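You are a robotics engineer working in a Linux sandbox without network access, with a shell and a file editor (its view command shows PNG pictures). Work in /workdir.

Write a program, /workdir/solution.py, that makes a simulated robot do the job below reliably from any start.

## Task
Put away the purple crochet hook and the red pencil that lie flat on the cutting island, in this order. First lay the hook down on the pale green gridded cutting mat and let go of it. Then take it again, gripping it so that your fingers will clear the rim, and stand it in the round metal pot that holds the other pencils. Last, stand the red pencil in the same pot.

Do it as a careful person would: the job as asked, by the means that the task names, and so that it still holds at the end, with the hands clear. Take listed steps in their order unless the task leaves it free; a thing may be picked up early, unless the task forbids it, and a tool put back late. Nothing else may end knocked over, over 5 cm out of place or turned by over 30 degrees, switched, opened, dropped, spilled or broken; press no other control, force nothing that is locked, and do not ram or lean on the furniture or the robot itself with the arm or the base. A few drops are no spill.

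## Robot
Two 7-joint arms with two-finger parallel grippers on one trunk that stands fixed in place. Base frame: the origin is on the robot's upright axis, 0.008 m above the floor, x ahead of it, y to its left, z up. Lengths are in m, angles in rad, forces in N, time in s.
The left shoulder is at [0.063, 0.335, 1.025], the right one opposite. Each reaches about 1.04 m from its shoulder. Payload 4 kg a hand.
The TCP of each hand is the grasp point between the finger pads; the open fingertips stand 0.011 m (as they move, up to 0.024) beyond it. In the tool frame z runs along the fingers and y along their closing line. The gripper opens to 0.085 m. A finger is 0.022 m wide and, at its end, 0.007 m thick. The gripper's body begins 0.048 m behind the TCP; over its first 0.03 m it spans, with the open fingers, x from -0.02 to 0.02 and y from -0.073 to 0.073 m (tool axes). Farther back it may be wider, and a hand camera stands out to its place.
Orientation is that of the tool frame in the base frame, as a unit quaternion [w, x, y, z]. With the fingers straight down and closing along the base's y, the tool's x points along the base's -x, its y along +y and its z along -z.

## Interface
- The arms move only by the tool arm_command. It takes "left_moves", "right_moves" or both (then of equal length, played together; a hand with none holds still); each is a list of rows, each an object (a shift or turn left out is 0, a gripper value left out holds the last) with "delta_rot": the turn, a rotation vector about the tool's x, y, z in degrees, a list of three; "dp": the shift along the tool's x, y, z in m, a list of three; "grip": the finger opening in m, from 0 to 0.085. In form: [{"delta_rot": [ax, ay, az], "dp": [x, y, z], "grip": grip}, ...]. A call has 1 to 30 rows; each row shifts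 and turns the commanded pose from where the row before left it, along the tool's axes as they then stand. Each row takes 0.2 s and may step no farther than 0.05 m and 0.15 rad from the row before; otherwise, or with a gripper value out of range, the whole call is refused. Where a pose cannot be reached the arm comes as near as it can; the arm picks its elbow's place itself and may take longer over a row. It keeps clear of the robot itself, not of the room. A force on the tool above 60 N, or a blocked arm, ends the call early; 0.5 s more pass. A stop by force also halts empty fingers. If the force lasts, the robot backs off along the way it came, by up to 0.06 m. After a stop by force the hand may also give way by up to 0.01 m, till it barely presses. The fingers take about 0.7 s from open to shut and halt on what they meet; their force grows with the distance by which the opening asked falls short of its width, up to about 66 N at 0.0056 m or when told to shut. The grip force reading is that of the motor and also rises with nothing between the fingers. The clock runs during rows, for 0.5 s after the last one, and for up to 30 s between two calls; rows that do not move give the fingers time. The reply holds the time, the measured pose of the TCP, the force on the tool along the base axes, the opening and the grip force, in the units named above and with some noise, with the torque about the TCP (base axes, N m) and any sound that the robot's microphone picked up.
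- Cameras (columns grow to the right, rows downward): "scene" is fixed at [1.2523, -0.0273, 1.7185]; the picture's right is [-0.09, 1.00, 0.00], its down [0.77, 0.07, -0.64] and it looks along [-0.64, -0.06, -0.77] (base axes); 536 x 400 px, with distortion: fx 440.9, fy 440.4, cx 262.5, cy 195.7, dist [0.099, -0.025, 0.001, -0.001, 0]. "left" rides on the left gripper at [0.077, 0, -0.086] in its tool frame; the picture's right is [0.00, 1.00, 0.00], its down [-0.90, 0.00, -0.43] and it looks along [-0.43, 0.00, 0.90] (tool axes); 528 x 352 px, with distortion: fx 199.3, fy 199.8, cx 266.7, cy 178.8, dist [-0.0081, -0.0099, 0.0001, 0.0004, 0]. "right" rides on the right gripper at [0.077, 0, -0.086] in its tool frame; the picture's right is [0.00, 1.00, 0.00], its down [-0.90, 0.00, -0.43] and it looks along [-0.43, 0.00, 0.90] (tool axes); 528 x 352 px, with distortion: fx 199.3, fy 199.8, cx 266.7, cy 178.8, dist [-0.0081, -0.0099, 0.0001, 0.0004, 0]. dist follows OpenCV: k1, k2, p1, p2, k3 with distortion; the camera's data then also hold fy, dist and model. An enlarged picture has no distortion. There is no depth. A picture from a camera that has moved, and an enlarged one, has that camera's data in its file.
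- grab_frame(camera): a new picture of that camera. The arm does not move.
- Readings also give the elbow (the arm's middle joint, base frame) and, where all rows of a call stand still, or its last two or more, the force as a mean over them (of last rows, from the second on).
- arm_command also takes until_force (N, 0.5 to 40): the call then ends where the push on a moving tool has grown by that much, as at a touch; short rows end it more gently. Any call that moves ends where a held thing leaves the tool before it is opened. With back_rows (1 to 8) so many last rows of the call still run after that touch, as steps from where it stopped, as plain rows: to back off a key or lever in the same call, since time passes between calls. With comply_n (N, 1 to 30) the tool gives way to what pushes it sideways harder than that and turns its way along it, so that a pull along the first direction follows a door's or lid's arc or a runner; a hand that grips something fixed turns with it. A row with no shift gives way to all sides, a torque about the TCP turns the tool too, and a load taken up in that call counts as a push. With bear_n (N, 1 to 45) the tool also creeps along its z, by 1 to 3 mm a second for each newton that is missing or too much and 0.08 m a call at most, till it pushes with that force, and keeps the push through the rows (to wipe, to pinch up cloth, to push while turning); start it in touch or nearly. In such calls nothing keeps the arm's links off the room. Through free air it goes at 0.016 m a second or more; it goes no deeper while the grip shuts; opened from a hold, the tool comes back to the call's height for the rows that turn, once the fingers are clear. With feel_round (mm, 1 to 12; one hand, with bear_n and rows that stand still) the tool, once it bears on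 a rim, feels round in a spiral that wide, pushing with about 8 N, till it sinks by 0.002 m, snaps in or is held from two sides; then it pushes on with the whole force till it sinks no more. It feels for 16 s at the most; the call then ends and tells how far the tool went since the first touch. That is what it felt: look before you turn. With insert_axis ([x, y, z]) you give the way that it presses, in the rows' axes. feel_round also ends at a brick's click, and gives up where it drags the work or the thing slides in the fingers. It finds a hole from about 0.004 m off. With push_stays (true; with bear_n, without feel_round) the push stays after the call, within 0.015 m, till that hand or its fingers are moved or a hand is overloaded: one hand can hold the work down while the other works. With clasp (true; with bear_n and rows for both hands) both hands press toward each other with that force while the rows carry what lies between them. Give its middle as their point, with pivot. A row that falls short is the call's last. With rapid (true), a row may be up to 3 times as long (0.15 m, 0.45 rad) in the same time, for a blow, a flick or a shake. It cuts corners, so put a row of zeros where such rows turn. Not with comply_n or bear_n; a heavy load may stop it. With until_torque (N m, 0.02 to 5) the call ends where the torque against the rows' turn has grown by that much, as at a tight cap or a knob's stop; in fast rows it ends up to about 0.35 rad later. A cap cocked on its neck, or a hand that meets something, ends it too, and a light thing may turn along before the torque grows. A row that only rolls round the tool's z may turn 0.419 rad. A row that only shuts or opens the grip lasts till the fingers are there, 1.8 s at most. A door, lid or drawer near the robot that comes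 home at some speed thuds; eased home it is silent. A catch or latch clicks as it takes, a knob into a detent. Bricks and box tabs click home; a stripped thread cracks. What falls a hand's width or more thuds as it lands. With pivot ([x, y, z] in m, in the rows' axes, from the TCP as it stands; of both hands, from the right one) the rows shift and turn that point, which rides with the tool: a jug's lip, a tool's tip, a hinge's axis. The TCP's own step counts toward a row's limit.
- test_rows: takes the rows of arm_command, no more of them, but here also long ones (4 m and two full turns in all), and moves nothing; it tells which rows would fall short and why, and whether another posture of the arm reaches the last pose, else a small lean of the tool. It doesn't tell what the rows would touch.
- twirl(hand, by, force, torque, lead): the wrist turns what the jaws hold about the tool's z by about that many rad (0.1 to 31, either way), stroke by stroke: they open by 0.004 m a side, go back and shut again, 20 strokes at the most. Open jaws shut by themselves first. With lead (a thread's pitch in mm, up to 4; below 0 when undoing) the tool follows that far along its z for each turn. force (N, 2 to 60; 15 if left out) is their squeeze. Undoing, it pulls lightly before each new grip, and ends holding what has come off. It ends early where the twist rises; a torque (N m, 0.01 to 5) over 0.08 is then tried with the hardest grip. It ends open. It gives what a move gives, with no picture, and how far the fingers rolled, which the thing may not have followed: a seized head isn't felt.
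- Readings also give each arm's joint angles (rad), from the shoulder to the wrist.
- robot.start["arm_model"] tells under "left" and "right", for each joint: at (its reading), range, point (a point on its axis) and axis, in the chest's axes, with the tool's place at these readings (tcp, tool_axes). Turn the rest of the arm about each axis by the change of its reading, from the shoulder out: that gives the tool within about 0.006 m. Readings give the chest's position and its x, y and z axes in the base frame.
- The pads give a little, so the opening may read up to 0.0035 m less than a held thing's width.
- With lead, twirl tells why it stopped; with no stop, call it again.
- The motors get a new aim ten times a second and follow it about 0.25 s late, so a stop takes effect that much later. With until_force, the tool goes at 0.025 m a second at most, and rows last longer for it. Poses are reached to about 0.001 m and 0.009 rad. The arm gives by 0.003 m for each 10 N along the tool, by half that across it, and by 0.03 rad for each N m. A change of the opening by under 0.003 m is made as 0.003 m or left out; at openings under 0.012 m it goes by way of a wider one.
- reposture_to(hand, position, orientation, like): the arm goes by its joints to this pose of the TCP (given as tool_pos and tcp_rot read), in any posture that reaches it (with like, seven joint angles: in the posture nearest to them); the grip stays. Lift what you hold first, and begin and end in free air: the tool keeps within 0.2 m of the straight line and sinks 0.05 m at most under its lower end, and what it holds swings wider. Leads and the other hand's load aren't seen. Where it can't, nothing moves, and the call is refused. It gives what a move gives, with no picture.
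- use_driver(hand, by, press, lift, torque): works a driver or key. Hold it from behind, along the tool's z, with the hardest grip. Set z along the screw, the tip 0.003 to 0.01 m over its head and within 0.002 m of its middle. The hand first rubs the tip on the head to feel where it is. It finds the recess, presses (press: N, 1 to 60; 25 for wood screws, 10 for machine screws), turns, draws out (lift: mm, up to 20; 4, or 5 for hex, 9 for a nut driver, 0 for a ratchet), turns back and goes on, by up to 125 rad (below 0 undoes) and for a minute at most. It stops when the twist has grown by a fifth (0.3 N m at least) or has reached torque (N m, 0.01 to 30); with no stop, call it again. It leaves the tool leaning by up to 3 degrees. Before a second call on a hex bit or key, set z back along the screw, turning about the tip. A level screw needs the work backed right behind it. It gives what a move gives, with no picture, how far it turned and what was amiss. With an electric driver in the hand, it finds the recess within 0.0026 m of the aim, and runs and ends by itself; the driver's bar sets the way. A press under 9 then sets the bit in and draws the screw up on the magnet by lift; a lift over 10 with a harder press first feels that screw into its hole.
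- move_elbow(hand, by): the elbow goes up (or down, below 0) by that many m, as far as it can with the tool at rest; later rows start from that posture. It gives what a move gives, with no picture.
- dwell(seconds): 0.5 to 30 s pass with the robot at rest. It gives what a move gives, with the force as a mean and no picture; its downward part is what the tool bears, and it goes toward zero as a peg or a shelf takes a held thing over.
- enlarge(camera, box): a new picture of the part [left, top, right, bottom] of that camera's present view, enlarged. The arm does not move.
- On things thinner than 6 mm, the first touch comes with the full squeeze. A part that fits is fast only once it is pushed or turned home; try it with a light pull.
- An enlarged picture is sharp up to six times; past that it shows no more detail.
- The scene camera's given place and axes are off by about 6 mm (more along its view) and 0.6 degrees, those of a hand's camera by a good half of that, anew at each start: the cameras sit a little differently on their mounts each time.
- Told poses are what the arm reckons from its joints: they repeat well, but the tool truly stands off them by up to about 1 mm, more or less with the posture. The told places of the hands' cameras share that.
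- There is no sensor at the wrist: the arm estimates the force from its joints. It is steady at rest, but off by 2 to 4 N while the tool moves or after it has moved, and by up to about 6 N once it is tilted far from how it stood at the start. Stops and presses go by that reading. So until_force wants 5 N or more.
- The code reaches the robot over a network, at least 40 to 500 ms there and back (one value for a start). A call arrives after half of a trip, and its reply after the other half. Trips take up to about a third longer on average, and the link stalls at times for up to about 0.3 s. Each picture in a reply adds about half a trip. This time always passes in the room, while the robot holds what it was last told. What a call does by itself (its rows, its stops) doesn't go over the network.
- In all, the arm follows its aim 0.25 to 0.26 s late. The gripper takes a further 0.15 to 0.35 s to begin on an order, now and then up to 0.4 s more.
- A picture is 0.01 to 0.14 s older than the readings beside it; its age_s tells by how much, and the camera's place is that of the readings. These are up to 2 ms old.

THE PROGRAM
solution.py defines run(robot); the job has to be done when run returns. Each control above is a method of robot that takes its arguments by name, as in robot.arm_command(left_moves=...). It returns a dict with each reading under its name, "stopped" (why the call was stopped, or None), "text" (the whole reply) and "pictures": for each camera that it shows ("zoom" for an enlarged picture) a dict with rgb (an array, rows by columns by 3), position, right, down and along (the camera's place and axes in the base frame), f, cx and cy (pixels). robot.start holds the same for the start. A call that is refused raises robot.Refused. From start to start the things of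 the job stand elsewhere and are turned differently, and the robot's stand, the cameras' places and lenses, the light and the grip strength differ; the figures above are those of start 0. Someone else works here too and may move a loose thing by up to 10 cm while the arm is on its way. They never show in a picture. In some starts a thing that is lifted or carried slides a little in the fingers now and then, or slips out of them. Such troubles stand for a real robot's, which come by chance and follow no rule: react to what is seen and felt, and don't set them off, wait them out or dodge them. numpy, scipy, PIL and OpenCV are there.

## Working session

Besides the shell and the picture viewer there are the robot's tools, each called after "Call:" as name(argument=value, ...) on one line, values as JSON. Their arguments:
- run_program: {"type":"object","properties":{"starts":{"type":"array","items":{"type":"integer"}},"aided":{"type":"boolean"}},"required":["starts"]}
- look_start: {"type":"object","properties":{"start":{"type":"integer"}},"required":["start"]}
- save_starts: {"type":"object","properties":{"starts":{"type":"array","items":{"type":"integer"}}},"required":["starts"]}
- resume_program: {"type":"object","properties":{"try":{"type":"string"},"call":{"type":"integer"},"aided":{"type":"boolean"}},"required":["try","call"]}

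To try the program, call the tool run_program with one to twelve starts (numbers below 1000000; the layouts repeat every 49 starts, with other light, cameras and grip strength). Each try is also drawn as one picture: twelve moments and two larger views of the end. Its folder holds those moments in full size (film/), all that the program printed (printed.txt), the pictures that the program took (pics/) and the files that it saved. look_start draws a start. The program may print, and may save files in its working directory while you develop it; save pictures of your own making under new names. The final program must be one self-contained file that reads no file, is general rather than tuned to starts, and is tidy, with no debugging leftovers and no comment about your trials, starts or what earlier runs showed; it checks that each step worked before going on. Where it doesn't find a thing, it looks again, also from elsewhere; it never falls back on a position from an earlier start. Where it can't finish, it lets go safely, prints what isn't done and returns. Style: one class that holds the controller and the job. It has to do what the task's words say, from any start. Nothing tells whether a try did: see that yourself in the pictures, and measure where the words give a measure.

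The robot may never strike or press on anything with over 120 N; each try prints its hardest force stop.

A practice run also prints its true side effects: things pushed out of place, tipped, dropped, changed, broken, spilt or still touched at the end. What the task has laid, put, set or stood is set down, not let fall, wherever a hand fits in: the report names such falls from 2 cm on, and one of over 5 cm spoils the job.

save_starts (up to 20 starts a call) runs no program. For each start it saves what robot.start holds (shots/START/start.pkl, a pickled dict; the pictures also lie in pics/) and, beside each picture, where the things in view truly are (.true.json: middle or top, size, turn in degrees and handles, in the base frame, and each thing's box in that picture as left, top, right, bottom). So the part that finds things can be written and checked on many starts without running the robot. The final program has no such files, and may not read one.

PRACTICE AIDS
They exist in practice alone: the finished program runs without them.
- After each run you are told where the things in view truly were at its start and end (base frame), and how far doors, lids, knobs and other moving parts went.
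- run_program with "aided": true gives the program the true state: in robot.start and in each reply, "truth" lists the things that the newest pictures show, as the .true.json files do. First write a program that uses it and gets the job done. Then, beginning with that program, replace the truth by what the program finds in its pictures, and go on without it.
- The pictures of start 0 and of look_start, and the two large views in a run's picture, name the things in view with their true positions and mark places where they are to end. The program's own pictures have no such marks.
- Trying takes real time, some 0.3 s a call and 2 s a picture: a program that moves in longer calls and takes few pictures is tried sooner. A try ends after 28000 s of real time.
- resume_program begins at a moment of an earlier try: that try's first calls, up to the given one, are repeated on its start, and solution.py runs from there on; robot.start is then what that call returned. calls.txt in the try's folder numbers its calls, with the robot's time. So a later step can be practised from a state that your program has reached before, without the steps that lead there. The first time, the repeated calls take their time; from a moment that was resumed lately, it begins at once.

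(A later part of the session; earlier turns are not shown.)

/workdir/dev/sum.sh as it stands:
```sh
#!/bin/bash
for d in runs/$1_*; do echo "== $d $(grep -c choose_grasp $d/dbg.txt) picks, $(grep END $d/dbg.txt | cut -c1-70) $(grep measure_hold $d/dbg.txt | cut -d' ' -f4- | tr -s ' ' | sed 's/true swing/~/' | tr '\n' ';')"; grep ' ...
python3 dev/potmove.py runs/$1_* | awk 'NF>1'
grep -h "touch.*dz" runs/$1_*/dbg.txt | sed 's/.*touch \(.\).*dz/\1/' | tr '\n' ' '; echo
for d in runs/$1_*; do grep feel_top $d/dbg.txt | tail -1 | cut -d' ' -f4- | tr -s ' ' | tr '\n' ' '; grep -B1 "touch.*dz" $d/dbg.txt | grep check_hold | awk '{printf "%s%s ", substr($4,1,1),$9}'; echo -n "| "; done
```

```bash
cd /workdir && dev/sum.sh 021
```

```text
== runs/021_start18 4 picks, END 258.1 141 standing {'pencil', 'hook'} cpu 43.272875039 hook True [-0. 0.94 0.47] ~ 0.1;pencil True [0.46 0.93 0.45] ~ 0.0;
   FINAL hook [-13.  27.  16.] span 0.143 107    FINAL pencil [-17. -26.  22.] span 0.157 16 
== runs/021_start21 4 picks, END 287.2 148 standing {'pencil', 'hook'} cpu 47.916026756 hook True [-1.15 1.11 0.46] ~ -0.3;pencil True [-0.23 1.02 0.47] ~ -1.0;
   FINAL hook [-21. -21.  16.] span 0.143 90    FINAL pencil [30.  0. 21.] span 0.155 17 
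== runs/021_start22 9 picks, END 451.9 272 standing {'hook', 'pencil'} cpu 61.65183887 hook True [-0.92 1.01 0.47] ~ 0.4;pencil True [-0. 0.55 0.48] ~ 0.2;
[39 70] MOVED crochet hook [0.865, -0.082, 0.93] -116.0 -> [0.811, -0.102, 0.93] -116.0 0 /pick/travel
[40 71] MOVED crochet hook [0.811, -0.102, 0.93] -116.0 -> [0.777, -0.115, 0.93] -116.0 0 /pick/travel
[41 71] !! /pick/confirm: the hook is not where it was expected None
[95 155] !! /lay/confirm: the hook is not where it was expected (array([ 0.8029,  0.3357,  0.9327, -1.8966,  0.    ]), np.float64(0.6222222222222222), np.float32(0.381416
[113 186] untangle reposture [-0.112, -0.182, 0.222, 1.342, -0.251, 1.129, 0.346]
[122 202] !! /pick: the grip missed the hook 
[181 302] !! /pick/confirm: the pencil is not where it was expected None
[255 428] MOVED white [0.669, -0.202, 1.008] -53.0 -> [0.676, -0.198, 1.007] 96.0 16 /stand
[255 428] MOVED white [0.676, -0.198, 1.007] 96.0 -> [0.668, -0.204, 1.008] -56.0 11 /stand
[256 428] MOVED white [0.668, -0.204, 1.008] -56.0 -> [0.676, -0.198, 1.007] 96.0 16 /inspect_pot/glimpse_pot
[256 428] MOVED white [0.676, -0.198, 1.007] 96.0 -> [0.668, -0.204, 1.008] -56.0 11 /inspect_pot/glimpse_pot
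[257 428] MOVED white [0.668, -0.204, 1.008] -56.0 -> [0.676, -0.198, 1.007] 96.0 16 /inspect_pot/travel
[257 428] MOVED white [0.676, -0.198, 1.007] 96.0 -> [0.668, -0.204, 1.008] -56.0 11 /inspect_pot/travel
[258 436] MOVED white [0.668, -0.204, 1.008] -56.0 -> [0.676, -0.198, 1.007] 96.0 16 /inspect_pot/travel
   FINAL hook [ -7. -30.  16.] span 0.144 106    FINAL pencil [-15.  19.  24.] span 0.16 10 
== runs/021_start29 6 picks, END 354.3 195 standing {'hook', 'pencil'} cpu 55.986627758 hook True [-0.69 0.79 0.47] ~ 0.4;pencil True [16.04 1.18 0.46] ~ 16.0;pencil True [16.04 1.09 0.46] ~ 15.8;
[108 207] MOVED red [0.655, -0.256, 0.931] 174.0 -> [0.642, -0.284, 0.931] 174.0 90 /pick/travel
[110 208] !! /pick/confirm: the pencil is not where it was expected None
[138 256] !! /stand/travel: stopped in row 6 (left hand): the held thing left the tool
[171 312] !! /stand: the pencil has turned in the fingers 
   FINAL hook [-18. -24.  15.] span 0.143 108    FINAL pencil [-24.  22.  22.] span 0.157 16 
== runs/021_start51 4 picks, END 285.1 156 standing {'pencil', 'hook'} cpu 44.165866828 hook True [-0.46 0.69 0.47] ~ 0.1;pencil True [-0.23 1.07 0.5 ] ~ -0.3;
[98 184] untangle reposture [-0.079, -0.194, 0.244, 1.36, -0.241, 1.107, 0.346]
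   FINAL hook [-15.  28.  16.] span 0.143 90    FINAL pencil [-24. -19.  22.] span 0.157 17 
== runs/021_start56 3 picks, END 170.9 85 standing set() cpu 39.072344615 hook False [-0.46 0.08 0.44] ~ -0.2;
[34 73] MOVED crochet hook [0.602, 0.028, 0.945] -2.0 -> [0.65, -0.003, 0.945] -2.0 0 /pick/travel
[35 73] MOVED crochet hook [0.65, -0.003, 0.945] -2.0 -> [0.684, -0.024, 0.945] -2.0 0 /pick/confirm
[35 73] !! /pick/confirm: the hook is not where it was expected None
Traceback (most recent call last):
IndexError: invalid index to scalar variable.

== runs/021_start68 5 picks, END 289.7 166 standing {'pencil', 'hook'} cpu 47.397183868 hook True [-0.46 0.74 0.5 ] ~ 0.6;pencil True [1.15 1.09 0.44] ~ 2.4;
[46 86] !! /lay/travel: stopped in row 1 (right hand): the held thing left the tool
[115 210] MOVED red [0.511, -0.063, 0.926] -93.0 -> [0.571, -0.077, 0.926] -93.0 90 /pick/travel
[116 210] MOVED red [0.571, -0.077, 0.926] -93.0 -> [0.585, -0.08, 0.926] -93.0 90 /pick/confirm
[116 210] !! /pick/confirm: the pencil is not where it was expected None
   FINAL hook [-16. -28.  15.] span 0.143 73    FINAL pencil [ 1. 10. 10.] span 0.132 37 
== runs/021_start71 11 picks, END 524.1 306 standing {'pencil', 'hook'} cpu 71.424696355 hook True [-0.23 0.9 0.49] ~ 0.9;pencil True [-0. 1.01 0.48] ~ -0.8;
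[83 151] !! /pick: stopped in row 4 (right hand): the held thing left the tool
[127 234] untangle reposture [-0.082, -0.185, 0.237, 1.344, -0.232, 1.124, 0.333]
[145 259] !! /pick: the grip missed the pencil 
[146 261] MOVED red [0.787, -0.216, 0.928] -46.0 -> [0.79, -0.22, 0.928] -46.0 90 /recover
[166 290] !! /pick: the grip missed the pencil 
[189 324] !! /pick: the grip missed the pencil 
[190 326] MOVED red [0.79, -0.219, 0.928] -45.0 -> [0.793, -0.222, 0.928] 135.0 90 /recover
[212 357] !! /pick: the grip missed the pencil 
   FINAL hook [  5. -24.  17.] span 0.146 79    FINAL pencil [24. 15. 21.] span 0.154 21 
runs/021_start22 203 /lay/travel pot [-2.  0.  0.] 1 0 | 203 /lay/travel pen [-3.  1.  0.] | 203 /lay/travel pen [-2.  1.  0.] | 203 /lay/travel pen [-2.  1.  0.]
F -2.0 F -2.9 T 0.1 T -1.7 T 0.7 T 1.1 T 0.7 T -1.0 T -0.5 F -2.5     _traced('touch', lambda s, a, r: '%s %s' % (r, _st(s, a[0])) + (' dz %.1f' % (1000 * (s.pose(a[0])[2] - s.debug[1][-1][2])) if 'stand' in s.robot.tag else '')) T -0.7 T -2.0 T 2.2 T -1.9 
[-0.1 0.1 -0.1 0.3] h2.8 p4.8 | [ 0.3 -0.9 0.4 0.1] h1.0 p1.5 | [ 0.2 0.2 6.8 1.1 -0.3 0.2 0.2] h-0.3 p2.7 | [-0.1 0.2 1. 0.3 0.2] h-0.4 p1.0 | [-0.2 -0.2 -0.3 -0. ] h2.4 p3.3 | [0.4 0.6] | [-0.4 -0.2 -0.1 -0.5] h1.4 p2.3 | [ 0.3 -0.2 0.2 0.1 0.3 0.4 0.2 0.3 0.3 0.2 0.8] h-0.4 p2.1 | 
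```

```bash
cd /workdir && ls && wc -l src/*.py dev/debug.py && cat src/a_head.py && cat src/e_steps.py
```

```text
__pycache__
build.sh
dev
pics
runs
shots
solution.py
src
src_old
src_v2
src_v3
start0
view
  170 src/a_head.py
  133 src/b_move.py
  451 src/c_see.py
  208 src/d_plan.py
  294 src/e_steps.py
   98 dev/debug.py
 1354 total
"""Put away a crochet hook and a red pencil.

The hand cameras survey the island. The hook is laid on the bare cutting mat,
taken again by the end of its handle with the hand leaning far over, swung
upright and set down in the pencil pot; the pencil follows the same way. A rod
that lies so that its end can't be taken is first laid down another way round.
"""
from collections import namedtuple
from contextlib import suppress
from itertools import product

import cv2
import numpy as np
from scipy import ndimage
from scipy.spatial import cKDTree
from scipy.spatial.transform import Rotation

# A rod's length, the length, width and height of its coloured body from the butt on, the width
# of the neck beyond that, and how far from the butt it can be gripped.
Rod = namedtuple("Rod", "length body width height neck reaches")
# A grasp: the hand, the rod, the pinched point in the tool frame, its distance from the butt,
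# the turn of the camera's side from the rod's way (0 or pi), and the hand's lean along the rod.
Grasp = namedtuple("Grasp", "hand name point reach turn pitch")
# A picture in log colour, the pixels that the own gripper doesn't hide, and the camera matrix.
View = namedtuple("View", "image valid matrix")

RODS = {"hook": Rod(0.146, 0.090, 0.012, 0.011, 0.006, (0.014, 0.03, 0.05, 0.072, 0.135)),
        "pencil": Rod(0.160, 0.145, 0.009, 0.008, 0.006, (0.014, 0.04, 0.075, 0.11, 0.141))}
POT_RADIUS, POT_HEIGHT, POT_FLOOR, PENCIL_TOPS = 0.052, 0.120, 0.004, 0.195
MAT_THICKNESS, RIM_MARGIN = 0.003, 0.004

HANDS = {"left": 1, "right": -1}
UP = np.array([0.0, 0.0, 1.0])
CAMERA = np.array([0.077, 0.0, -0.086])
UPPER_ARM, FOREARM, WRIST = 0.421, 0.314, 0.309
USUAL_POSTURE = [0.0, 0.0, 0.0, 1.3, 0.0, 1.3, 0.0]
ELBOW_SWIVELS = np.radians([0, -50, 45, 90])[:, None]
FINGERTIP, HALF_FINGER, WIDE_OPEN = 0.024, 0.011, 0.085
EYE_HEIGHT, LONGEST_SPAN = 1.34, 0.729
HOVER, PLAY, PAD_LIFT = 0.035, 0.016, 0.001
STEP_COST, WORST_COST, MOST_STEPS, MOST_TROUBLES = 7.0, 400.0, 60, 18

# The map of the work area in front of the robot.
MAP_CORNER, MAP_SHAPE, CELL = np.array([0.2, -0.7]), (260, 350), 0.004


class Trouble(Exception):
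    """A step did not work out. Its weight is how much of the job's patience that uses up."""

    def __init__(self, reason, weight=1):
        super().__init__(reason)
        self.weight = weight


def way(heading):
    """The level unit vectors of headings."""
    return np.stack([np.cos(heading), np.sin(heading), np.zeros_like(heading, float)], -1)


def bearing(vector):
    return np.arctan2(vector[..., 1], vector[..., 0])


def wrap(angle):
    return (angle + np.pi) % (2 * np.pi) - np.pi


def norm(vector):
    return np.linalg.norm(vector, axis=-1)


def dot(a, b):
    return np.sum(a * b, -1)


def excess(value, start, scale):
    """A cost that sets in where value passes start and is 1 one scale farther on."""
    return np.maximum((value - start) / scale, 0) ** 2


def middle(values):
    """The median along the first axis of the values that are known."""
    return np.ma.median(np.ma.masked_invalid(values), axis=0).filled(np.nan)


def tool_axes(angles):
    """Tool axes, as columns, for heading, pitch and roll. The camera's side faces the heading,
    the fingers swing that way by pitch from straight down, and the hand leans left by roll."""
    heading, pitch, roll = angles[..., 0], angles[..., 1:2], angles[..., 2:]
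    ahead, top = way(heading), np.cos(roll) * UP + np.sin(roll) * way(heading + np.pi / 2)
    x, z = np.cos(pitch) * ahead + np.sin(pitch) * top, np.sin(pitch) * ahead - np.cos(pitch) * top
    return np.stack([x, np.cross(z, x), z], -1)


def tool_pose(tcp, axes):
    """Poses: the place of the TCP followed by heading, pitch and roll."""
    heading = bearing(axes[..., 1]) + np.pi / 2
    pitch = np.arctan2(dot(axes[..., 2], way(heading)), dot(axes[..., 0], way(heading)))
    return np.concatenate([tcp, np.stack([heading, pitch, np.arcsin(axes[..., 2, 1])], -1)], -1)


def camera_pose(eye, heading, pitch):
    """The pose that puts a hand's camera at a place."""
    angles = np.array([heading, pitch, 0.0])
    return np.r_[eye - tool_axes(angles) @ CAMERA, angles]


def raised(poses, height):
    return poses + np.array([0, 0, height, 0, 0, 0])


def tipping(heading, angle):
    """Rotation matrices that tip what is upright by an angle toward a heading."""
    turns = np.asarray(angle)[..., None] * way(heading + np.pi / 2)
    return Rotation.from_rotvec(turns.reshape(-1, 3)).as_matrix().reshape(*turns.shape, 3)


def rod_in_hand(grasp):
    """The butt and the direction of a held rod in the tool frame."""
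    axis = np.cos(grasp.turn) * np.array([np.cos(grasp.pitch), 0, np.sin(grasp.pitch)])
    return grasp.point - grasp.reach * axis, axis


def thickness(grasp):
    rod = RODS[grasp.name]
    return rod.width if grasp.reach < rod.body else rod.neck


def along_rod(place, distances):
    """Points on a rod whose place is its butt followed by its heading and its slope."""
    ahead = np.cos(place[4]) * way(place[3]) + np.sin(place[4]) * UP
    return place[:3] + np.asarray(distances)[..., None] * ahead


def project(matrix, points):
    seen = points @ matrix[:, :3].T + matrix[:, 3]
    return seen[..., :2] / np.maximum(seen[..., 2:], 1e-6)


def sample(image, pixels):
    """The values of an image at a two-dimensional array of pixels; zero outside it."""
    pixels = np.clip(pixels, -9, 9999).astype(np.float32)
    return cv2.remap(image, pixels[..., 0], pixels[..., 1], cv2.INTER_LINEAR)


def disc(radius):
    return cv2.getStructuringElement(cv2.MORPH_ELLIPSE, (2 * radius + 1, 2 * radius + 1))


def hand_spheres(opening):
    """Spheres (x, y, z, radius) in the tool frame that fill out the gripper and the wrist."""
    back = np.sqrt(0.0572 ** 2 - (opening / 2 - 0.005) ** 2) - 0.0572
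    pad, spheres = opening / 2, []
    joint, knuckle = np.array([pad + 0.026, back - 0.028]), np.array([0.054 + 0.1 * opening, 1.5 * back - 0.064])
    for side, face in product((-1, 1), (-1, 1)):
        spheres += [(face * 0.007, side * (pad + 0.0035), back + 0.020, 0.0045),
                    (face * 0.005, side * (pad + 0.007), back + 0.010, 0.0075),
                    (face * 0.005, side * (pad + 0.007), back - 0.003, 0.0075),
                    (face * 0.006, side * joint[0], joint[1], 0.008)]
        spheres += [(face * 0.012, side * ((pad + 0.009) * (1 - t) + 0.013 * t),
                     (back - 0.019) * (1 - t) - 0.077 * t, 0.008) for t in (0, 0.3, 0.6)]
    for side in (-1, 1):
        spheres += [(0, side * y, z, 0.013) for y, z in ((joint + knuckle) / 2, knuckle, (0.04, -0.08))]
        spheres += [(0, side * 0.014, -0.088, 0.028), (0.06, side * 0.024, -0.16, 0.026)]
    spheres += [(0, 0, -0.11, 0.039), (0, 0, -0.135, 0.04), (-0.038, 0, -0.112, 0.019),
                (0.084, 0, -0.10, 0.024), (0.055, 0, -0.112, 0.014), (0, 0, -WRIST, 0.058)]
    spheres += [(0, 0, z, 0.046) for z in (-0.165, -0.2, -0.235, -0.27)]
    return np.array(spheres)



    # ------------------------------------------------------------------ looking round

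    def survey(self):
        """Map the island from above with both hands and find the pot and the rods."""
        if self.field is None:
            self.follow({hand: raised(self.pose(hand), max(EYE_HEIGHT - 0.11 - self.pose(hand)[2], 0))
                         for hand in HANDS})
        stations = [(0.43, 0.24), (0.55, 0.28), (0.67, 0.24), (0.63, 0.10), (0.47, 0.09), (0.36, 0.14)]
        if self.field is not None:
            stations = list(stations + self.random.uniform([-0.03, 0], [0.01, 0.06], (len(stations), 2)))
        shots = {hand: [] for hand in HANDS}
        for hand in HANDS:
            if self.field is not None:
                self.park(hand)
            self.grip(hand, WIDE_OPEN)
        for pair in zip(stations, stations[::-1]):
            stopped = self.follow({hand: camera_pose(np.array([x, side * y, EYE_HEIGHT]), 0, x)
                                   for (hand, side), (x, y) in zip(HANDS.items(), pair)})
            if stopped:
                raise Trouble(stopped)
            for hand in HANDS:
                shots[hand].append(self.snap(hand, [64, 0, 464, 267]))
        for hand in HANDS:
            if not self.mount[hand].any():
                self.calibrate(hand, shots[hand])
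        views = {hand: [self.view(hand, *shot) for shot in series] for hand, series in shots.items()}
        self.digest(views)

    def digest(self, views):
        mosaic, plain = self.map_surfaces(views, self.map_heights(views))
        views = views["left"] + views["right"]
        self.pot = self.find_pot(views)
        if self.pot is None:
            raise Trouble("the pot was not found")
        cells = self.level_grid(MAP_CORNER, MAP_SHAPE, CELL, self.top)
        self.relief[(norm(cells - self.pot) < POT_RADIUS + 0.025) & (self.relief > 0.07)] = 0
        self.relief[norm(cells - self.pot) < POT_RADIUS + 0.008] = 0
        self.lying = {name: self.find_rod(name, views) for name in set(RODS) - self.standing}
        self.lying = {name: place for name, place in self.lying.items() if place is not None}
        self.map_free_top(plain & (norm(cells - self.pot) > POT_RADIUS + 0.02))
        self.tidy_relief(mosaic)
        self.map_gaps()
        self.set_stems([])
        self.inspected = False

    def set_stems(self, stems):
        """Note what stands in the pot. Where nothing is known, there may be pencils all round."""
        ring = way(np.radians(np.arange(0, 360, 10)))
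        stems = stems or zip(self.pot + 0.024 * ring, self.pot + POT_RADIUS * ring + PENCIL_TOPS * UP)
        self.stems = cKDTree(np.vstack([np.linspace(foot, top, 80) for foot, top in stems]))

    def look_round(self, place, half, bottom, top):
        """Views of a block round a place from four sides above it, by the nearer hand."""
        hand = self.held.hand if self.held else min(HANDS, key=lambda h: norm(place[:3] - self.shoulders[h]))
        heading, views = bearing(place[:3] - self.shoulders[hand]), []
        far = norm(place[:2] - self.shoulders[hand][:2])
        back, pitch = max(far - 0.7, 0), 0.6 + 1.5 * max(far - 0.7, 0)
        for ahead, left in ((-0.1, 0), (-0.05, 0.06), (0, 0), (-0.05, -0.06)):
            eye = np.r_[place[:2], EYE_HEIGHT] + (ahead - back) * way(heading) + left * way(heading + np.pi / 2)
            pose = self.within_reach(hand, camera_pose(eye, heading, pitch))
            if views:
                self.go(hand, pose, 0.03)
            else:
                self.travel(hand, pose)
                if not self.held:
                    self.grip(hand, WIDE_OPEN)
            views.append(self.look_at(hand, self.block(place, half, self.top + bottom, self.top + top)))
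        return views

    def glimpse_pot(self):
        """Where the scene camera sees the pot; not a number if it doesn't."""
        rim = self.top + POT_HEIGHT
        pot = self.find_pot([self.look_at("scene", self.block(self.pot, 0.16, rim, rim))], self.pot)
        return np.full(3, np.nan) if pot is None else pot

    def inspect_pot(self):
        """Find the pot's place exactly, its pencils, and which of the rods stand in it."""
        self.glimpse = self.glimpse_pot()
        for half in (0.062, 0.17, 0.062):
            views = self.look_round(self.pot, half, POT_HEIGHT - 0.02, POT_HEIGHT + 0.05)
            pot = self.find_pot(views, self.pot)
            if pot is None:
                continue
            shift, self.pot = norm(pot - self.pot), pot
            if half < 0.1 and shift < 0.015:
                rods = {name: self.find_standing(name, views) for name in RODS
                        if name not in self.lying and not (self.held and self.held.name == name)}
                self.standing = {name for name in rods if rods[name]}
                self.set_stems(self.find_pencils(views) + [rods[name] for name in self.standing])
                self.inspected = True
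                return
        self.pot = None
        raise Trouble("the pot is no longer where it was")

    def locate(self, name):
        """Look for a rod round where it was last, then in the pot, then all over the island."""
        place = self.last_seen.pop(name, None)
        if place is not None:
            place = self.find_rod(name, self.look_round(place, 0.2, 0, 0.03), place)
        if place is not None and norm(along_rod(place, RODS[name].length / 2)[:2] - self.pot[:2]) > POT_RADIUS:
            self.lying[name] = place
            return
        self.inspect_pot()
        if name not in self.standing:
            self.survey()
            if name not in self.lying:
                raise Trouble(f"the {name} was not found", weight=4)

    def lose(self, name, near):
        """Forget where a rod is, except roughly."""
        self.lying.pop(name, None)
        self.held, self.last_seen[name] = None, near[:3]

    # ------------------------------------------------------------------ the steps

    def hover(self, hand, pose, *heights):
        return self.within_reach(hand, np.array([raised(pose, height) for height in heights]))

    def check_hold(self):
        if self.opening(self.held.hand) < 0.003:
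            raise Trouble(f"the {self.held.name} has slipped out")

    def feel_top(self, hand):
        """Correct the height of the top, and of all that is on it, by fingertips that rest on the ground."""
        tcp, axes = self.frame(hand)
        shift = tcp[2] - np.abs(axes[2]) @ [HALF_FINGER, self.opening(hand) / 2 + 0.007, FINGERTIP] - self.ground(tcp)
        if abs(shift) < 0.007:
            self.felt.append(self.top + shift)
            shift = np.median(self.felt) - self.top
            self.top += shift
            for places in (self.pot, self.spots, *self.lying.values()):
                places[..., 2] += shift

    def confirm(self, hand, name):
        """Make sure from a hovering hand that a rod lies about where it should, and note just where."""
        rod, place = RODS[name], self.lying[name]
        ends = along_rod(place, [-0.03, rod.length + 0.02])
        view = self.look_at(hand, np.vstack([self.block(end, 0.025, end[2], end[2]) for end in ends]))
        fit = self.fit_rod(name, self.without_pot(view), np.r_[along_rod(place, rod.body / 2), place[3:]])
        seen = fit and np.r_[along_rod(fit[0], -rod.body / 2), fit[0][3:]]
        self.debug = fit and (seen, fit[1], fit[2])
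        if not fit or fit[1] < 0.45 or norm(seen[:2] - place[:2]) > 0.012 or abs(seen[3] - place[3]) > 0.1:
            self.lose(name, ends.mean(0))
            raise Trouble(f"the {name} is not where it was expected")
        self.lying[name] = seen
        return seen

    def pick(self, name):
        """Grip a rod that lies flat and lift it a little."""
        grasp, roll = self.choose_grasp(name)
        hand, planned = grasp.hand, self.poses_at(grasp, self.lying[name], roll)
        self.travel(hand, self.hover(hand, planned, HOVER)[0], thickness(grasp) + PLAY)
        self.missed.append((hand, planned))
        place = self.confirm(hand, name)
        goal = self.poses_at(grasp, place, roll)
        self.lose(name, along_rod(place, RODS[name].length / 2))
        self.go(hand, self.hover(hand, goal, HOVER - 0.01, 0.011), 0.01)
        if self.touch(hand, 0.019 if place[4] == 0 else 0.014):
            self.feel_top(hand)
            self.go(hand, raised(self.pose(hand), PAD_LIFT))
        if self.pose(hand)[2] > goal[2] + 0.008:
            raise Trouble(f"something keeps the hand from the {name}")
        self.grip(hand, 0)
        if not 0.003 < self.opening(hand) < RODS[name].width + 0.003:
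            raise Trouble(f"the grip missed the {name}")
        self.held = self.taken = grasp
        self.missed.pop()
        self.go(hand, self.hover(hand, self.pose(hand), HOVER), 0.01)

    def lay(self, spot, roll):
        """Lay the held rod down at a spot and let go of it."""
        hand, name, goal = self.held.hand, self.held.name, self.poses_at(self.taken, spot, roll)
        self.travel(hand, self.hover(hand, goal, HOVER)[0])
        self.check_hold()
        self.go(hand, self.hover(hand, goal, HOVER - 0.01, 0.012), 0.01)
        if not self.touch(hand, 0.022):
            raise Trouble(f"there is nothing to lay the {name} on")
        self.go(hand, raised(self.pose(hand), PAD_LIFT + PLAY / 2 * abs(np.sin(roll))))
        self.grip(hand, self.opening(hand) + PLAY)
        self.held, self.lying[name] = None, spot
        self.laid.add(name)
        self.go(hand, self.hover(hand, self.pose(hand), HOVER), 0.01)
        self.confirm(hand, name)

    def stand(self, path):
        """Lead the held rod into the pot, set it down and let go of it."""
        hand, name = self.held.hand, self.held.name
        self.travel(hand, path[0])
        if norm(self.glimpse_pot() - self.glimpse) > 0.015:
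            self.inspected = False
            raise Trouble("the pot has been moved")
        seen = self.measure_hold()
        self.check_hold()
        if seen is None:
            return self.put_down(False)
        if abs(seen.pitch - self.held.pitch) > 0.05:
            self.held = seen
            raise Trouble(f"the {name} has turned in the fingers")
        self.debug = 0, path
        self.go(hand, np.vstack([path[:-4], raised(path[-1], 0.02)]), 0.008)
        if self.touch(hand, 0.024):
            self.go(hand, raised(self.pose(hand), 2 * PAD_LIFT))
        self.grip(hand, self.opening(hand) + PLAY * 0.7)
        self.lose(name, self.pot)
        self.inspected = False
        self.go(hand, path[-3:5:-1], 0.008)

    def put_down(self, into_pot):
        """Take the held rod into the pot, or else to the spot from which it goes there best."""
        self.check_hold()
        cost, path = self.plan_entry(self.held) if into_pot else (np.inf, None)
        costs, rolls = self.rate_places(self.taken, self.spots, True)
        best = np.argmin(costs + self.outlook)
        if cost < costs[best] + self.outlook[best]:
            self.stand(path)
        else:
            self.lay(self.spots[best], rolls[best])

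    def recover(self):
        """After trouble, note a rod that was lost and take low hands up from the top or the pot."""
        if self.held and self.opening(self.held.hand) < 0.003:
            self.lose(self.held.name, self.pose(self.held.hand))
        for hand in HANDS:
            pose = self.pose(hand)
            if not self.held and self.opening(hand) < 0.015:
                self.grip(hand, self.opening(hand) + PLAY)
            if self.pot is not None and norm(pose[:3] - self.pot - POT_HEIGHT * UP) < 0.075 and pose[2] > self.top + POT_HEIGHT:
                self.follow({hand: self.hover(hand, pose, 0.2 if self.held else 0.09)}, 0.01)
                self.inspected = False
            elif self.top and pose[2] < self.top + 0.05:
                self.follow({hand: self.hover(hand, pose, HOVER)}, 0.01)

    def advance(self, name):
        """Take the next step toward having a rod stand in the pot."""
        if self.pot is not None and not self.inspected:
            self.inspect_pot()
        elif self.held:
            self.put_down(self.inspected and self.held.name not in self.awaits_mat)
        elif self.pot is None:
            self.survey()
        elif name not in self.lying:
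            self.locate(name)
        else:
            if name in self.laid and self.mat[self.cells(along_rod(self.lying[name], [0, RODS[name].length]))].all():
                self.awaits_mat.discard(name)
            self.pick(name)

    def attempt(self, step, *arguments):
        """Take a step, and recover if it goes wrong. Returns the weight of the trouble, if any."""
        try:
            step(*arguments)
            return 0
        except (Trouble, self.robot.Refused) as trouble:
            print(trouble)
            with suppress(Trouble, self.robot.Refused):
                self.recover()
            return getattr(trouble, "weight", 1)

    def let_go(self):
        """Set down what is still held."""
        for _ in range(3):
            if self.held:
                self.attempt(self.put_down, False)
        if self.held:
            hand = self.held.hand
            self.attempt(self.touch, hand, self.pose(hand)[2] - self.top)
            self.grip(hand, self.opening(hand) + PLAY)
            self.held = None
            self.attempt(self.recover)

    def put_away(self, name):
        """Work at a rod until it is seen to stand in the pot, or there is no hope left of that."""
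        troubles = 0
        for _ in range(MOST_STEPS):
            troubles += self.attempt(self.advance, name)
            if name in self.standing or troubles >= MOST_TROUBLES:
                break
        self.let_go()

    def run(self):
        for name in RODS:
            self.put_away(name)
        if self.field is not None:
            for hand in HANDS:
                self.attempt(self.park, hand)
        for name in self.awaits_mat:
            print(f"Not done: the {name} was not laid on the cutting mat.")
        for name in sorted(set(RODS) - self.standing):
            print(f"Not done: the {name} does not stand in the pot.")


def run(robot):
    Job(robot).run()
```

```bash
cd /workdir && cat dev/debug.py && cat dev/sum.sh && cat build.sh
```

```text
# ---- DEV ONLY ----
import pickle, time, traceback
np.set_printoptions(precision=4, suppress=True, linewidth=220)
import builtins
_out = open('dbg.txt', 'w')
def print(*a, **k): builtins.print(*a, file=_out, flush=True)
class Proxy:
    def __init__(s, r):
        s.r, s.start, s.Refused, s.log, s.seen, s.clock = r, r.start, r.Refused, [], {}, 0; s.tag = ''
        s.note(r.start)
    def note(s, r):
        s.clock = r.get('clock', s.clock)
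        for t in r.get('truth', []):
            n = t['name']
            if 'centre' not in t and n != 'cutting mat': continue
            if n == 'pencil' and abs(t['size'][2] - 0.16) < 0.001 and (t['tilt'] > 25 or 'pencil pot' in s.seen and 'white' in s.seen and norm(np.array(t['centre']) - s.seen['white']['centre']) > 0.012): n = 'red'
            if n == 'pencil' and abs(t['size'][2] - 0.16) < 0.001: n = 'white'
            if n in ('pencil', 'thread tangle', 'cutting mat') and 'centre' in t: continue
            old = s.seen.get(n)
            if old and 'centre' in t and 'centre' in old and norm(np.array(t['centre']) - old['centre']) > 0.004 and (n not in ('red', 'crochet hook') or not s.job.held and 'stand' not in s.tag and 'lay' not in s.tag) and 'portfolio' not in n and 'book' not in n and 'pattern' not in n:
                print('[%d %.0f] MOVED' % (len(s.log) + 1, s.clock), n, old['centre'], old.get('yaw'), '->', t['centre'], t.get('yaw'), t.get('tilt'), s.tag)
            s.seen[n] = t
    def __getattr__(s, name):
        f = getattr(s.r, name)
        def call(**k):
            r = f(**k); s.note(r)
            s.log.append((name, {a: b for a, b in k.items() if 'moves' not in a}, r, getattr(s, 'tag', '')))
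            return r
        return call
def _traced(name, show):
    f = getattr(Job, name)
    def g(self, *a, **k):
        t0 = time.process_time(); old = getattr(self.robot, 'tag', ''); self.robot.tag = old + '/' + name
        try: r = f(self, *a, **k)
        except Trouble as e:
            if not hasattr(e, 'told'): e.told = 1; print('[%d %.0f] !! %s: %s' % (len(self.robot.log), self.robot.clock, self.robot.tag, e), str(getattr(self, 'debug', ''))[:200].replace('\n', ' '))
            raise
        finally: self.robot.tag = old
        o = show(self, a, r)
        if o is not None: print('[%d %.0f] %s %s' % (len(self.robot.log), self.robot.clock, name, o))
        return r
    setattr(Job, name, g)
def _true(self, name):
    t = self.robot.seen.get('crochet hook' if name == 'hook' else 'red')
    return t and (np.array(t['centre']), np.radians(t['yaw'] + (90 if name == 'hook' else -90)), t['tilt'])
def _rod(self, a, r):
    if r is None: return a[0] + ' None %s' % (_true(self, a[0]),)
    o = '%s %s %s' % (a[0], r, np.round(self.debug, 2)); t = _true(self, a[0])
    if t:
        e = r[:3] + way(r[3]) * RODS[a[0]].length / 2 - t[0]
        o += ' err al %.1f ac %.1f z %.1f an %.1f' % (1000 * e @ way(t[1]), 1000 * e @ way(t[1] + np.pi / 2), 1000 * e[2], np.degrees(wrap(r[3] - t[1])))
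    return o
def _pot(self, a, r):
    t = self.robot.seen.get('pencil pot')
    return '%s %s %s' % (r, np.round(self.debug, 2), '' if r is None or not t else ((r + 0.06 * UP - t['centre']) * 1000).round(1))
def _st(self, h): return '%s F%s' % (self.pose(h).round(3), self.reading[h + '_contact_force'])
_traced('find_rod', _rod); _traced('find_pot', _pot)
def _hold(self, a, r):
    g = self.held; t = _true(self, g.name); o = None
    if t:
        tcp, ax = self.frame(g.hand); b, d = rod_in_hand(g); c = (t[0] - tcp) @ ax - (b + d * RODS[g.name].length / 2)
        o = '%s w%.4f centre err al %.1f ac %.1f y %.1f' % (g.name, self.opening(g.hand), 1000 * c @ d, 1000 * c @ np.cross(d, [0, 1, 0]), 1000 * c[1])
    return o if 'stand' in self.robot.tag or 'lay' in self.robot.tag else None
_traced('check_hold', _hold)
def _mh(self, a, r):
    g = self.taken; t = _true(self, g.name); self.robot.log[-1][2]['job'] = (tuple(g), self.frame(g.hand), self.opening(g.hand), t); o = ''
    if t:
        tcp, ax = self.frame(g.hand); c = (t[0] - tcp) @ ax - g.point
        o = 'true swing %.1f' % np.degrees(np.arctan2(c[2], c[0]) - g.pitch)
    return '%s %s %s %s' % (g.name, r is not None, np.round(self.debug, 2), o)
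_traced('measure_hold', _mh); _traced('glimpse_pot', lambda s, a, r: None)
def _conf(self, a, r):
    self.debug = self.debug[1:]; return _rod(self, a[1:], r)
_traced('confirm', _conf)
def _stand(self, a, r):
    for n, k in (('hook', 'crochet hook'), ('pencil', 'red')):
        t = self.robot.seen.get(k)
        if n in self.standing and t: print('   FINAL', n, ((np.array(t['centre']) - self.robot.seen['pencil pot']['centre']) * 1000).round(), 'span', round(t['foot_top_z'][1] - t['foot_top_z'][0], 3), t['tilt'])
_traced('inspect_pot', _stand)
_traced('find_pencils', lambda s, a, r: len(r))
_traced('find_standing', lambda s, a, r: '%s %.2f' % (a[0], s.debug) if s.debug > 0.3 else None)
_traced('choose_grasp', lambda s, a, r: '%s %s reach %.3f turn %.0f pitch %.0f roll %.0f %s' % (r[0].name, r[0].hand, r[0].reach, np.degrees(r[0].turn), np.degrees(r[0].pitch), np.degrees(r[1]), np.round(s.debug, 1)))
_traced('touch', lambda s, a, r: '%s %s' % (r, _st(s, a[0])) + (' dz %.1f' % (1000 * (s.pose(a[0])[2] - s.debug[1][-1][2])) if 'stand' in s.robot.tag else ''))
_traced('pick', lambda s, a, r: None)
_traced('feel_top', lambda s, a, r: np.round(1000 * (np.array(s.felt) + 0.06 - s.robot.seen['pencil pot']['centre'][2]), 1))
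_traced('untangle', lambda s, a, r: 'reposture %s' % s.reading[a[0] + '_joint angles'] if s.robot.log and s.robot.log[-1][0] == 'reposture_to' else None)
for _n in ('lay', 'recover', 'survey', 'stand', 'travel', 'locate'):
    if hasattr(Job, _n): _traced(_n, lambda s, a, r: None)
def run(robot):
    p = Proxy(robot); j = p.job = Job(p)
    try: j.run()
    except Exception: print(traceback.format_exc()); builtins.print(traceback.format_exc()[-300:])
    finally:
        keep = {k: v for k, v in j.__dict__.items() if k not in ('robot', 'field', 'held', 'taken')}
        pickle.dump((robot.start, p.log[:235], keep), open('log.pkl', 'wb'))
        print('END', p.clock, len(p.log), 'standing', j.standing, 'cpu', time.process_time())
#!/bin/bash
for d in runs/$1_*; do echo "== $d $(grep -c choose_grasp $d/dbg.txt) picks, $(grep END $d/dbg.txt | cut -c1-70) $(grep measure_hold $d/dbg.txt | cut -d' ' -f4- | tr -s ' ' | sed 's/true swing/~/' | tr '\n' ';')"; grep '!!\|MOVED\|Traceback\|Error\|Not done\|untangle' $d/dbg.txt | grep -v "MOVED fabric"| sed 's/; the commanded.*//; s/(np.float.*//' | cut -c1-${2:-170} | head -14; grep FINAL $d/dbg.txt | tail -2 | tr '\n' ' '; echo; done
python3 dev/potmove.py runs/$1_* | awk 'NF>1'
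grep -h "touch.*dz" runs/$1_*/dbg.txt | sed 's/.*touch \(.\).*dz/\1/' | tr '\n' ' '; echo
for d in runs/$1_*; do grep feel_top $d/dbg.txt | tail -1 | cut -d' ' -f4- | tr -s ' ' | tr '\n' ' '; grep -B1 "touch.*dz" $d/dbg.txt | grep check_hold | awk '{printf "%s%s ", substr($4,1,1),$9}'; echo -n "| "; done
#!/bin/bash
cd /workdir
cat src/a_head.py src/b_move.py src/c_see.py src/d_plan.py src/e_steps.py > solution.py
if [ "$1" != final ]; then cat dev/debug.py >> solution.py; fi
python3 -m py_compile solution.py && wc -l solution.py
```

```bash
cd /workdir && cat src/b_move.py && grep -n "def " src/c_see.py && sed -n '/def measure_hold/,$p' src/c_see.py; cat dev/t21.py
```

```text
class Job:
    """The controller and the job."""

    def __init__(self, robot):
        self.robot, self.reading, self.random = robot, robot.start, np.random.default_rng(0)
        chest, model = np.array(robot.start["chest position"]), robot.start["arm_model"]
        self.shoulders = {hand: chest + np.array(model[hand]["point"][0]) * [1, 1, 0] for hand in HANDS}
        self.mount = {hand: np.zeros(3) for hand in HANDS}
        self.top = self.relief = self.field = self.mat = self.bare = self.free = self.astray = None
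        self.pot = self.glimpse = self.stems = self.taken = self.held = self.spots = self.outlook = None
        self.lying, self.last_seen, self.standing, self.missed, self.felt = {}, {}, set(), [], []
        self.awaits_mat, self.laid, self.inspected = {"hook"}, set(), False

    # ------------------------------------------------------------------ moving

    def frame(self, hand, reading=None):
        """The place and the axes of a tool."""
        reading = reading or self.reading
        turn = Rotation.from_quat(np.roll(reading[hand + "_tcp_rot"], -1))
        return np.array(reading[hand + "_tool_pos"]), turn.as_matrix()

    def pose(self, hand):
        return self.unwound(hand, tool_pose(*self.frame(hand)))

    def opening(self, hand):
        return self.reading[hand + "_grip_width"]

    def span(self, hand, poses):
        """From the shoulder to the wrist."""
        return poses[..., :3] - WRIST * tool_axes(poses[..., 3:])[..., 2] - self.shoulders[hand]

    def unwound(self, hand, poses):
        """The same poses, with headings within half a turn of the way the arm points."""
        outward, poses = bearing(self.span(hand, poses)), np.array(poses)
        poses[..., 3] = outward + wrap(poses[..., 3] - outward)
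        return poses

    def within_reach(self, hand, poses):
        """The poses, drawn toward the shoulder where the arm is too short for them."""
        span, poses = self.span(hand, poses), np.array(poses)
        poses[..., :3] -= span * np.maximum(1 - LONGEST_SPAN / norm(span), 0)[..., None]
        return poses

    def rows(self, hand, poses, stride, swing):
        """The rows that lead a hand through poses, in steps of at most stride (m) and swing (rad)."""
        corners = np.vstack([self.pose(hand), self.unwound(hand, poses)])
        moves = np.diff(corners, axis=0)
        sizes = np.maximum(norm(moves[:, :3]) / stride, np.abs(moves[:, 3:]).sum(1) / swing)
        marks = np.r_[0, np.cumsum(sizes + 1e-9)]
        at = np.linspace(0, marks[-1], int(marks[-1]) + 2)
        poses = np.stack([np.interp(at, marks, column) for column in corners.T], -1)
        axes = tool_axes(poses[:, 3:])
        back = axes[:-1].transpose(0, 2, 1)
        shifts = np.einsum("nij,nj->ni", back, np.diff(poses[:, :3], axis=0))
        turns = np.degrees(Rotation.from_matrix(back @ axes[1:]).as_rotvec())
        return [{"dp": shift.tolist(), "delta_rot": turn.tolist()} for shift, turn in zip(shifts, turns)]

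    def follow(self, paths, stride=0.03, **options):
        """Lead hands through their poses together. Returns why they were stopped, or None."""
        rows = {hand: self.rows(hand, poses, stride, min(4 * stride, 0.13)) for hand, poses in paths.items()}
        count = max(map(len, rows.values()))
        for first in range(0, count, 30):
            moves = {hand + "_moves": (series + [{}] * count)[first:min(first + 30, count)]
                     for hand, series in rows.items()}
            self.reading = self.robot.arm_command(**moves, **options)
            if self.reading["stopped"]:
                return self.reading["stopped"]
        return None

    def go(self, hand, poses, stride=0.02):
        """Lead a hand through poses and make sure that it is at the last."""
        goal = np.atleast_2d(poses)[-1]
        for _ in range(2):
            stopped = self.follow({hand: poses}, stride)
            if stopped:
                raise Trouble(stopped)
            miss = self.pose(hand) - self.unwound(hand, goal)
            miss = max(norm(miss[:3]), 0.1 * norm(miss[3:]))
            if not 0.0012 < miss < 0.01:
                break
            poses = goal
        if miss > 0.004:
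            self.missed.append((hand, goal))
            raise Trouble(f"the {hand} arm fell short of its goal")

    def travel(self, hand, goal, opening=None):
        """Take a hand to a pose by a clear route, with the other hand out of the way."""
        for other in set(HANDS) - {hand}:
            self.park(other)
        if not self.held:
            self.untangle(hand)
        if opening:
            self.grip(hand, opening)
        self.go_round(hand, goal)

    def untangle(self, hand):
        """Give an arm whose wrist or shoulder has flipped over its usual posture again, high up."""
        joints = self.reading[hand + "_joint angles"]
        if joints[5] < 0 or abs(joints[0]) > 2.2:
            with suppress(Trouble, self.robot.Refused):
                self.go_round(hand, np.array([0.5, 0.42 * HANDS[hand], EYE_HEIGHT + 0.03, 0, 0.9, 0]))
                self.reading = self.robot.reposture_to(hand=hand, position=self.reading[hand + "_tool_pos"],
                                                       orientation=self.reading[hand + "_tcp_rot"], like=USUAL_POSTURE)

    def park(self, hand):
        rest = camera_pose(np.array([0.38, 0.42 * HANDS[hand], EYE_HEIGHT + 0.02]), 0, 0.2)
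        if norm(self.pose(hand) - rest) > 0.03:
            self.go_round(hand, rest)

    def go_round(self, hand, goal):
        for boldness in (1, 1.5, 2):
            route = self.plan_route(hand, goal, boldness)
            verdict = self.robot.test_rows(**{hand + "_moves": self.rows(hand, route, 0.06, 0.35)[:30]})["text"]
            if "every row is in reach" in verdict:
                return self.go(hand, route, 0.03)
            self.debug = verdict
        self.missed.append((hand, goal))
        raise Trouble(f"the {hand} arm has no way to its goal")

    def grip(self, hand, opening):
        if abs(opening - self.opening(hand)) > 0.002:
            self.reading = self.robot.arm_command(**{hand + "_moves": [{"grip": float(opening)}]})

    def touch(self, hand, depth):
        """Lower a hand gently, by depth at most. Returns whether it met something."""
        goal = raised(self.pose(hand), -depth)
        stopped = self.follow({hand: goal}, 0.0015, until_force=6)
        if stopped and "force" not in stopped:
            raise Trouble(stopped)
        return bool(stopped) or self.pose(hand)[2] > goal[2] + 0.0025

3:    def snap(self, camera, box):
8:    def view(self, camera, picture, stance):
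32:    def look_at(self, camera, points):
46:    def block(centre, half, bottom, top):
52:    def level_grid(corner, shape, step, height):
57:    def read(view, points):
63:    def tint(image):
67:    def calibrate(self, hand, shots):
95:    def stereo(cls, views, heights, shrink):
97:        def small(image):
100:        def plane(matrix, height):
103:        def mismatch(difference):
138:    def agreed(clouds, within):
147:    def cells(points):
152:    def map_heights(self, views):
168:    def map_surfaces(self, views, flat):
207:    def map_free_top(self, plain):
220:    def tidy_relief(self, mosaic):
235:    def rim_scores(self, views, corner, shape, step):
254:    def find_pot(self, views, near=None):
265:    def find_pencils(self, views):
288:    def find_standing(self, name, views):
311:    def likeness(name, tint):
318:    def fit_rod(self, name, view, line):
360:    def streaks(self, name, view, near):
377:    def without_pot(self, view):
385:    def find_rod(self, name, views, near=None):
410:    def lift_line(self, rod, line, sights, eyes):
426:    def measure_hold(self):
446:    def eye(view):
449:    def ground(self, point):
    def measure_hold(self):
        """The grasp of a rod held by its tip, turned in the fingers as far as the hand's camera
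        shows its butt to have swung; or None."""
        grasp, (tcp, axes) = self.taken, self.frame(self.taken.hand)
        swings, across = np.arange(0.6, -0.2, -0.004), np.arange(-0.015, 0.0151, 0.001)
        butts = np.array([rod_in_hand(grasp._replace(pitch=grasp.pitch + swing))[0] for swing in swings])
        strip = tcp + (butts[:, None] + across[:, None] * [0, 1, 0]) @ axes.T
        view = self.look_at(grasp.hand, strip.reshape(-1, 3))
        image = cv2.blur(self.read(view, strip)[0], (3, 3))
        colour = np.median(image[swings > 0.5][:, np.abs(across) < 0.003], (0, 1))
        apart = norm(self.tint(image - colour)) + 0.25 * np.abs((image - colour).mean(2))
        like = np.clip(1.5 - apart / 0.25, 0, 1)
        clear = 1 - np.minimum(like[:, :4].mean(1), like[:, -4:].mean(1))
        scores = np.cumsum((like[:, np.abs(across) < 0.006] - 0.5) * clear[:, None], 0).max(1)
        best = np.argmax(scores - 20 * np.abs(swings))
        likeness = self.likeness(grasp.name, self.tint(colour) - np.median(self.tint(view.image), (0, 1)))
        self.debug = np.degrees(swings[best]), likeness, scores[best] / (best + 1)
        return grasp._replace(pitch=grasp.pitch + swings[best]) if likeness > 0.25 and swings[best] < 0.5 else None

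    @staticmethod
    def eye(view):
        return -np.linalg.solve(view.matrix[:, :3], view.matrix[:, 3])

    def ground(self, point):
        """The height of the surface at a place."""
        return self.top + MAT_THICKNESS * self.mat[self.cells(point)]
import pickle,sys,glob,numpy as np
exec(''.join(open('src/'+f).read() for f in ('a_head.py','b_move.py','c_see.py','d_plan.py','e_steps.py')))
class R: pass
start,log,keep=pickle.load(open('runs/012_start17/log.pkl','rb'))
o=pickle.load(open('runs/013_start17/own.pkl','rb'))
g=Grasp(*log[112][2]['job'][0])
for rd,z,f in o[1:]:
    r=R(); r.start=start; j=Job(r); j.mount=keep['mount']; j.reading=rd; j.taken=g
    j.look_at=lambda h,p: j.view(h,z['pictures']['zoom'],(*j.frame(h),j.opening(h)))
    print(j.measure_hold() is not None,j.debug)
np.set_printoptions(precision=4,suppress=True)
j.reading=o[1][0]; tcp,ax=j.frame('right')
for t in o[1][1]['truth']:
    if t['name']=='pencil' and t['centre'][2]>1.1: print(t, (t['centre']-tcp)@ax)
print(g, rod_in_hand(g), ax)
for s in (13,18):
    b,d=rod_in_hand(g._replace(pitch=g.pitch+np.radians(s))); print(s,'centre',b+d*.08,'butt world',tcp+ax@b,'tip world',tcp+ax@(b+d*.16), 'tilt',np.degrees(np.arccos((ax@d)[2])))
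```

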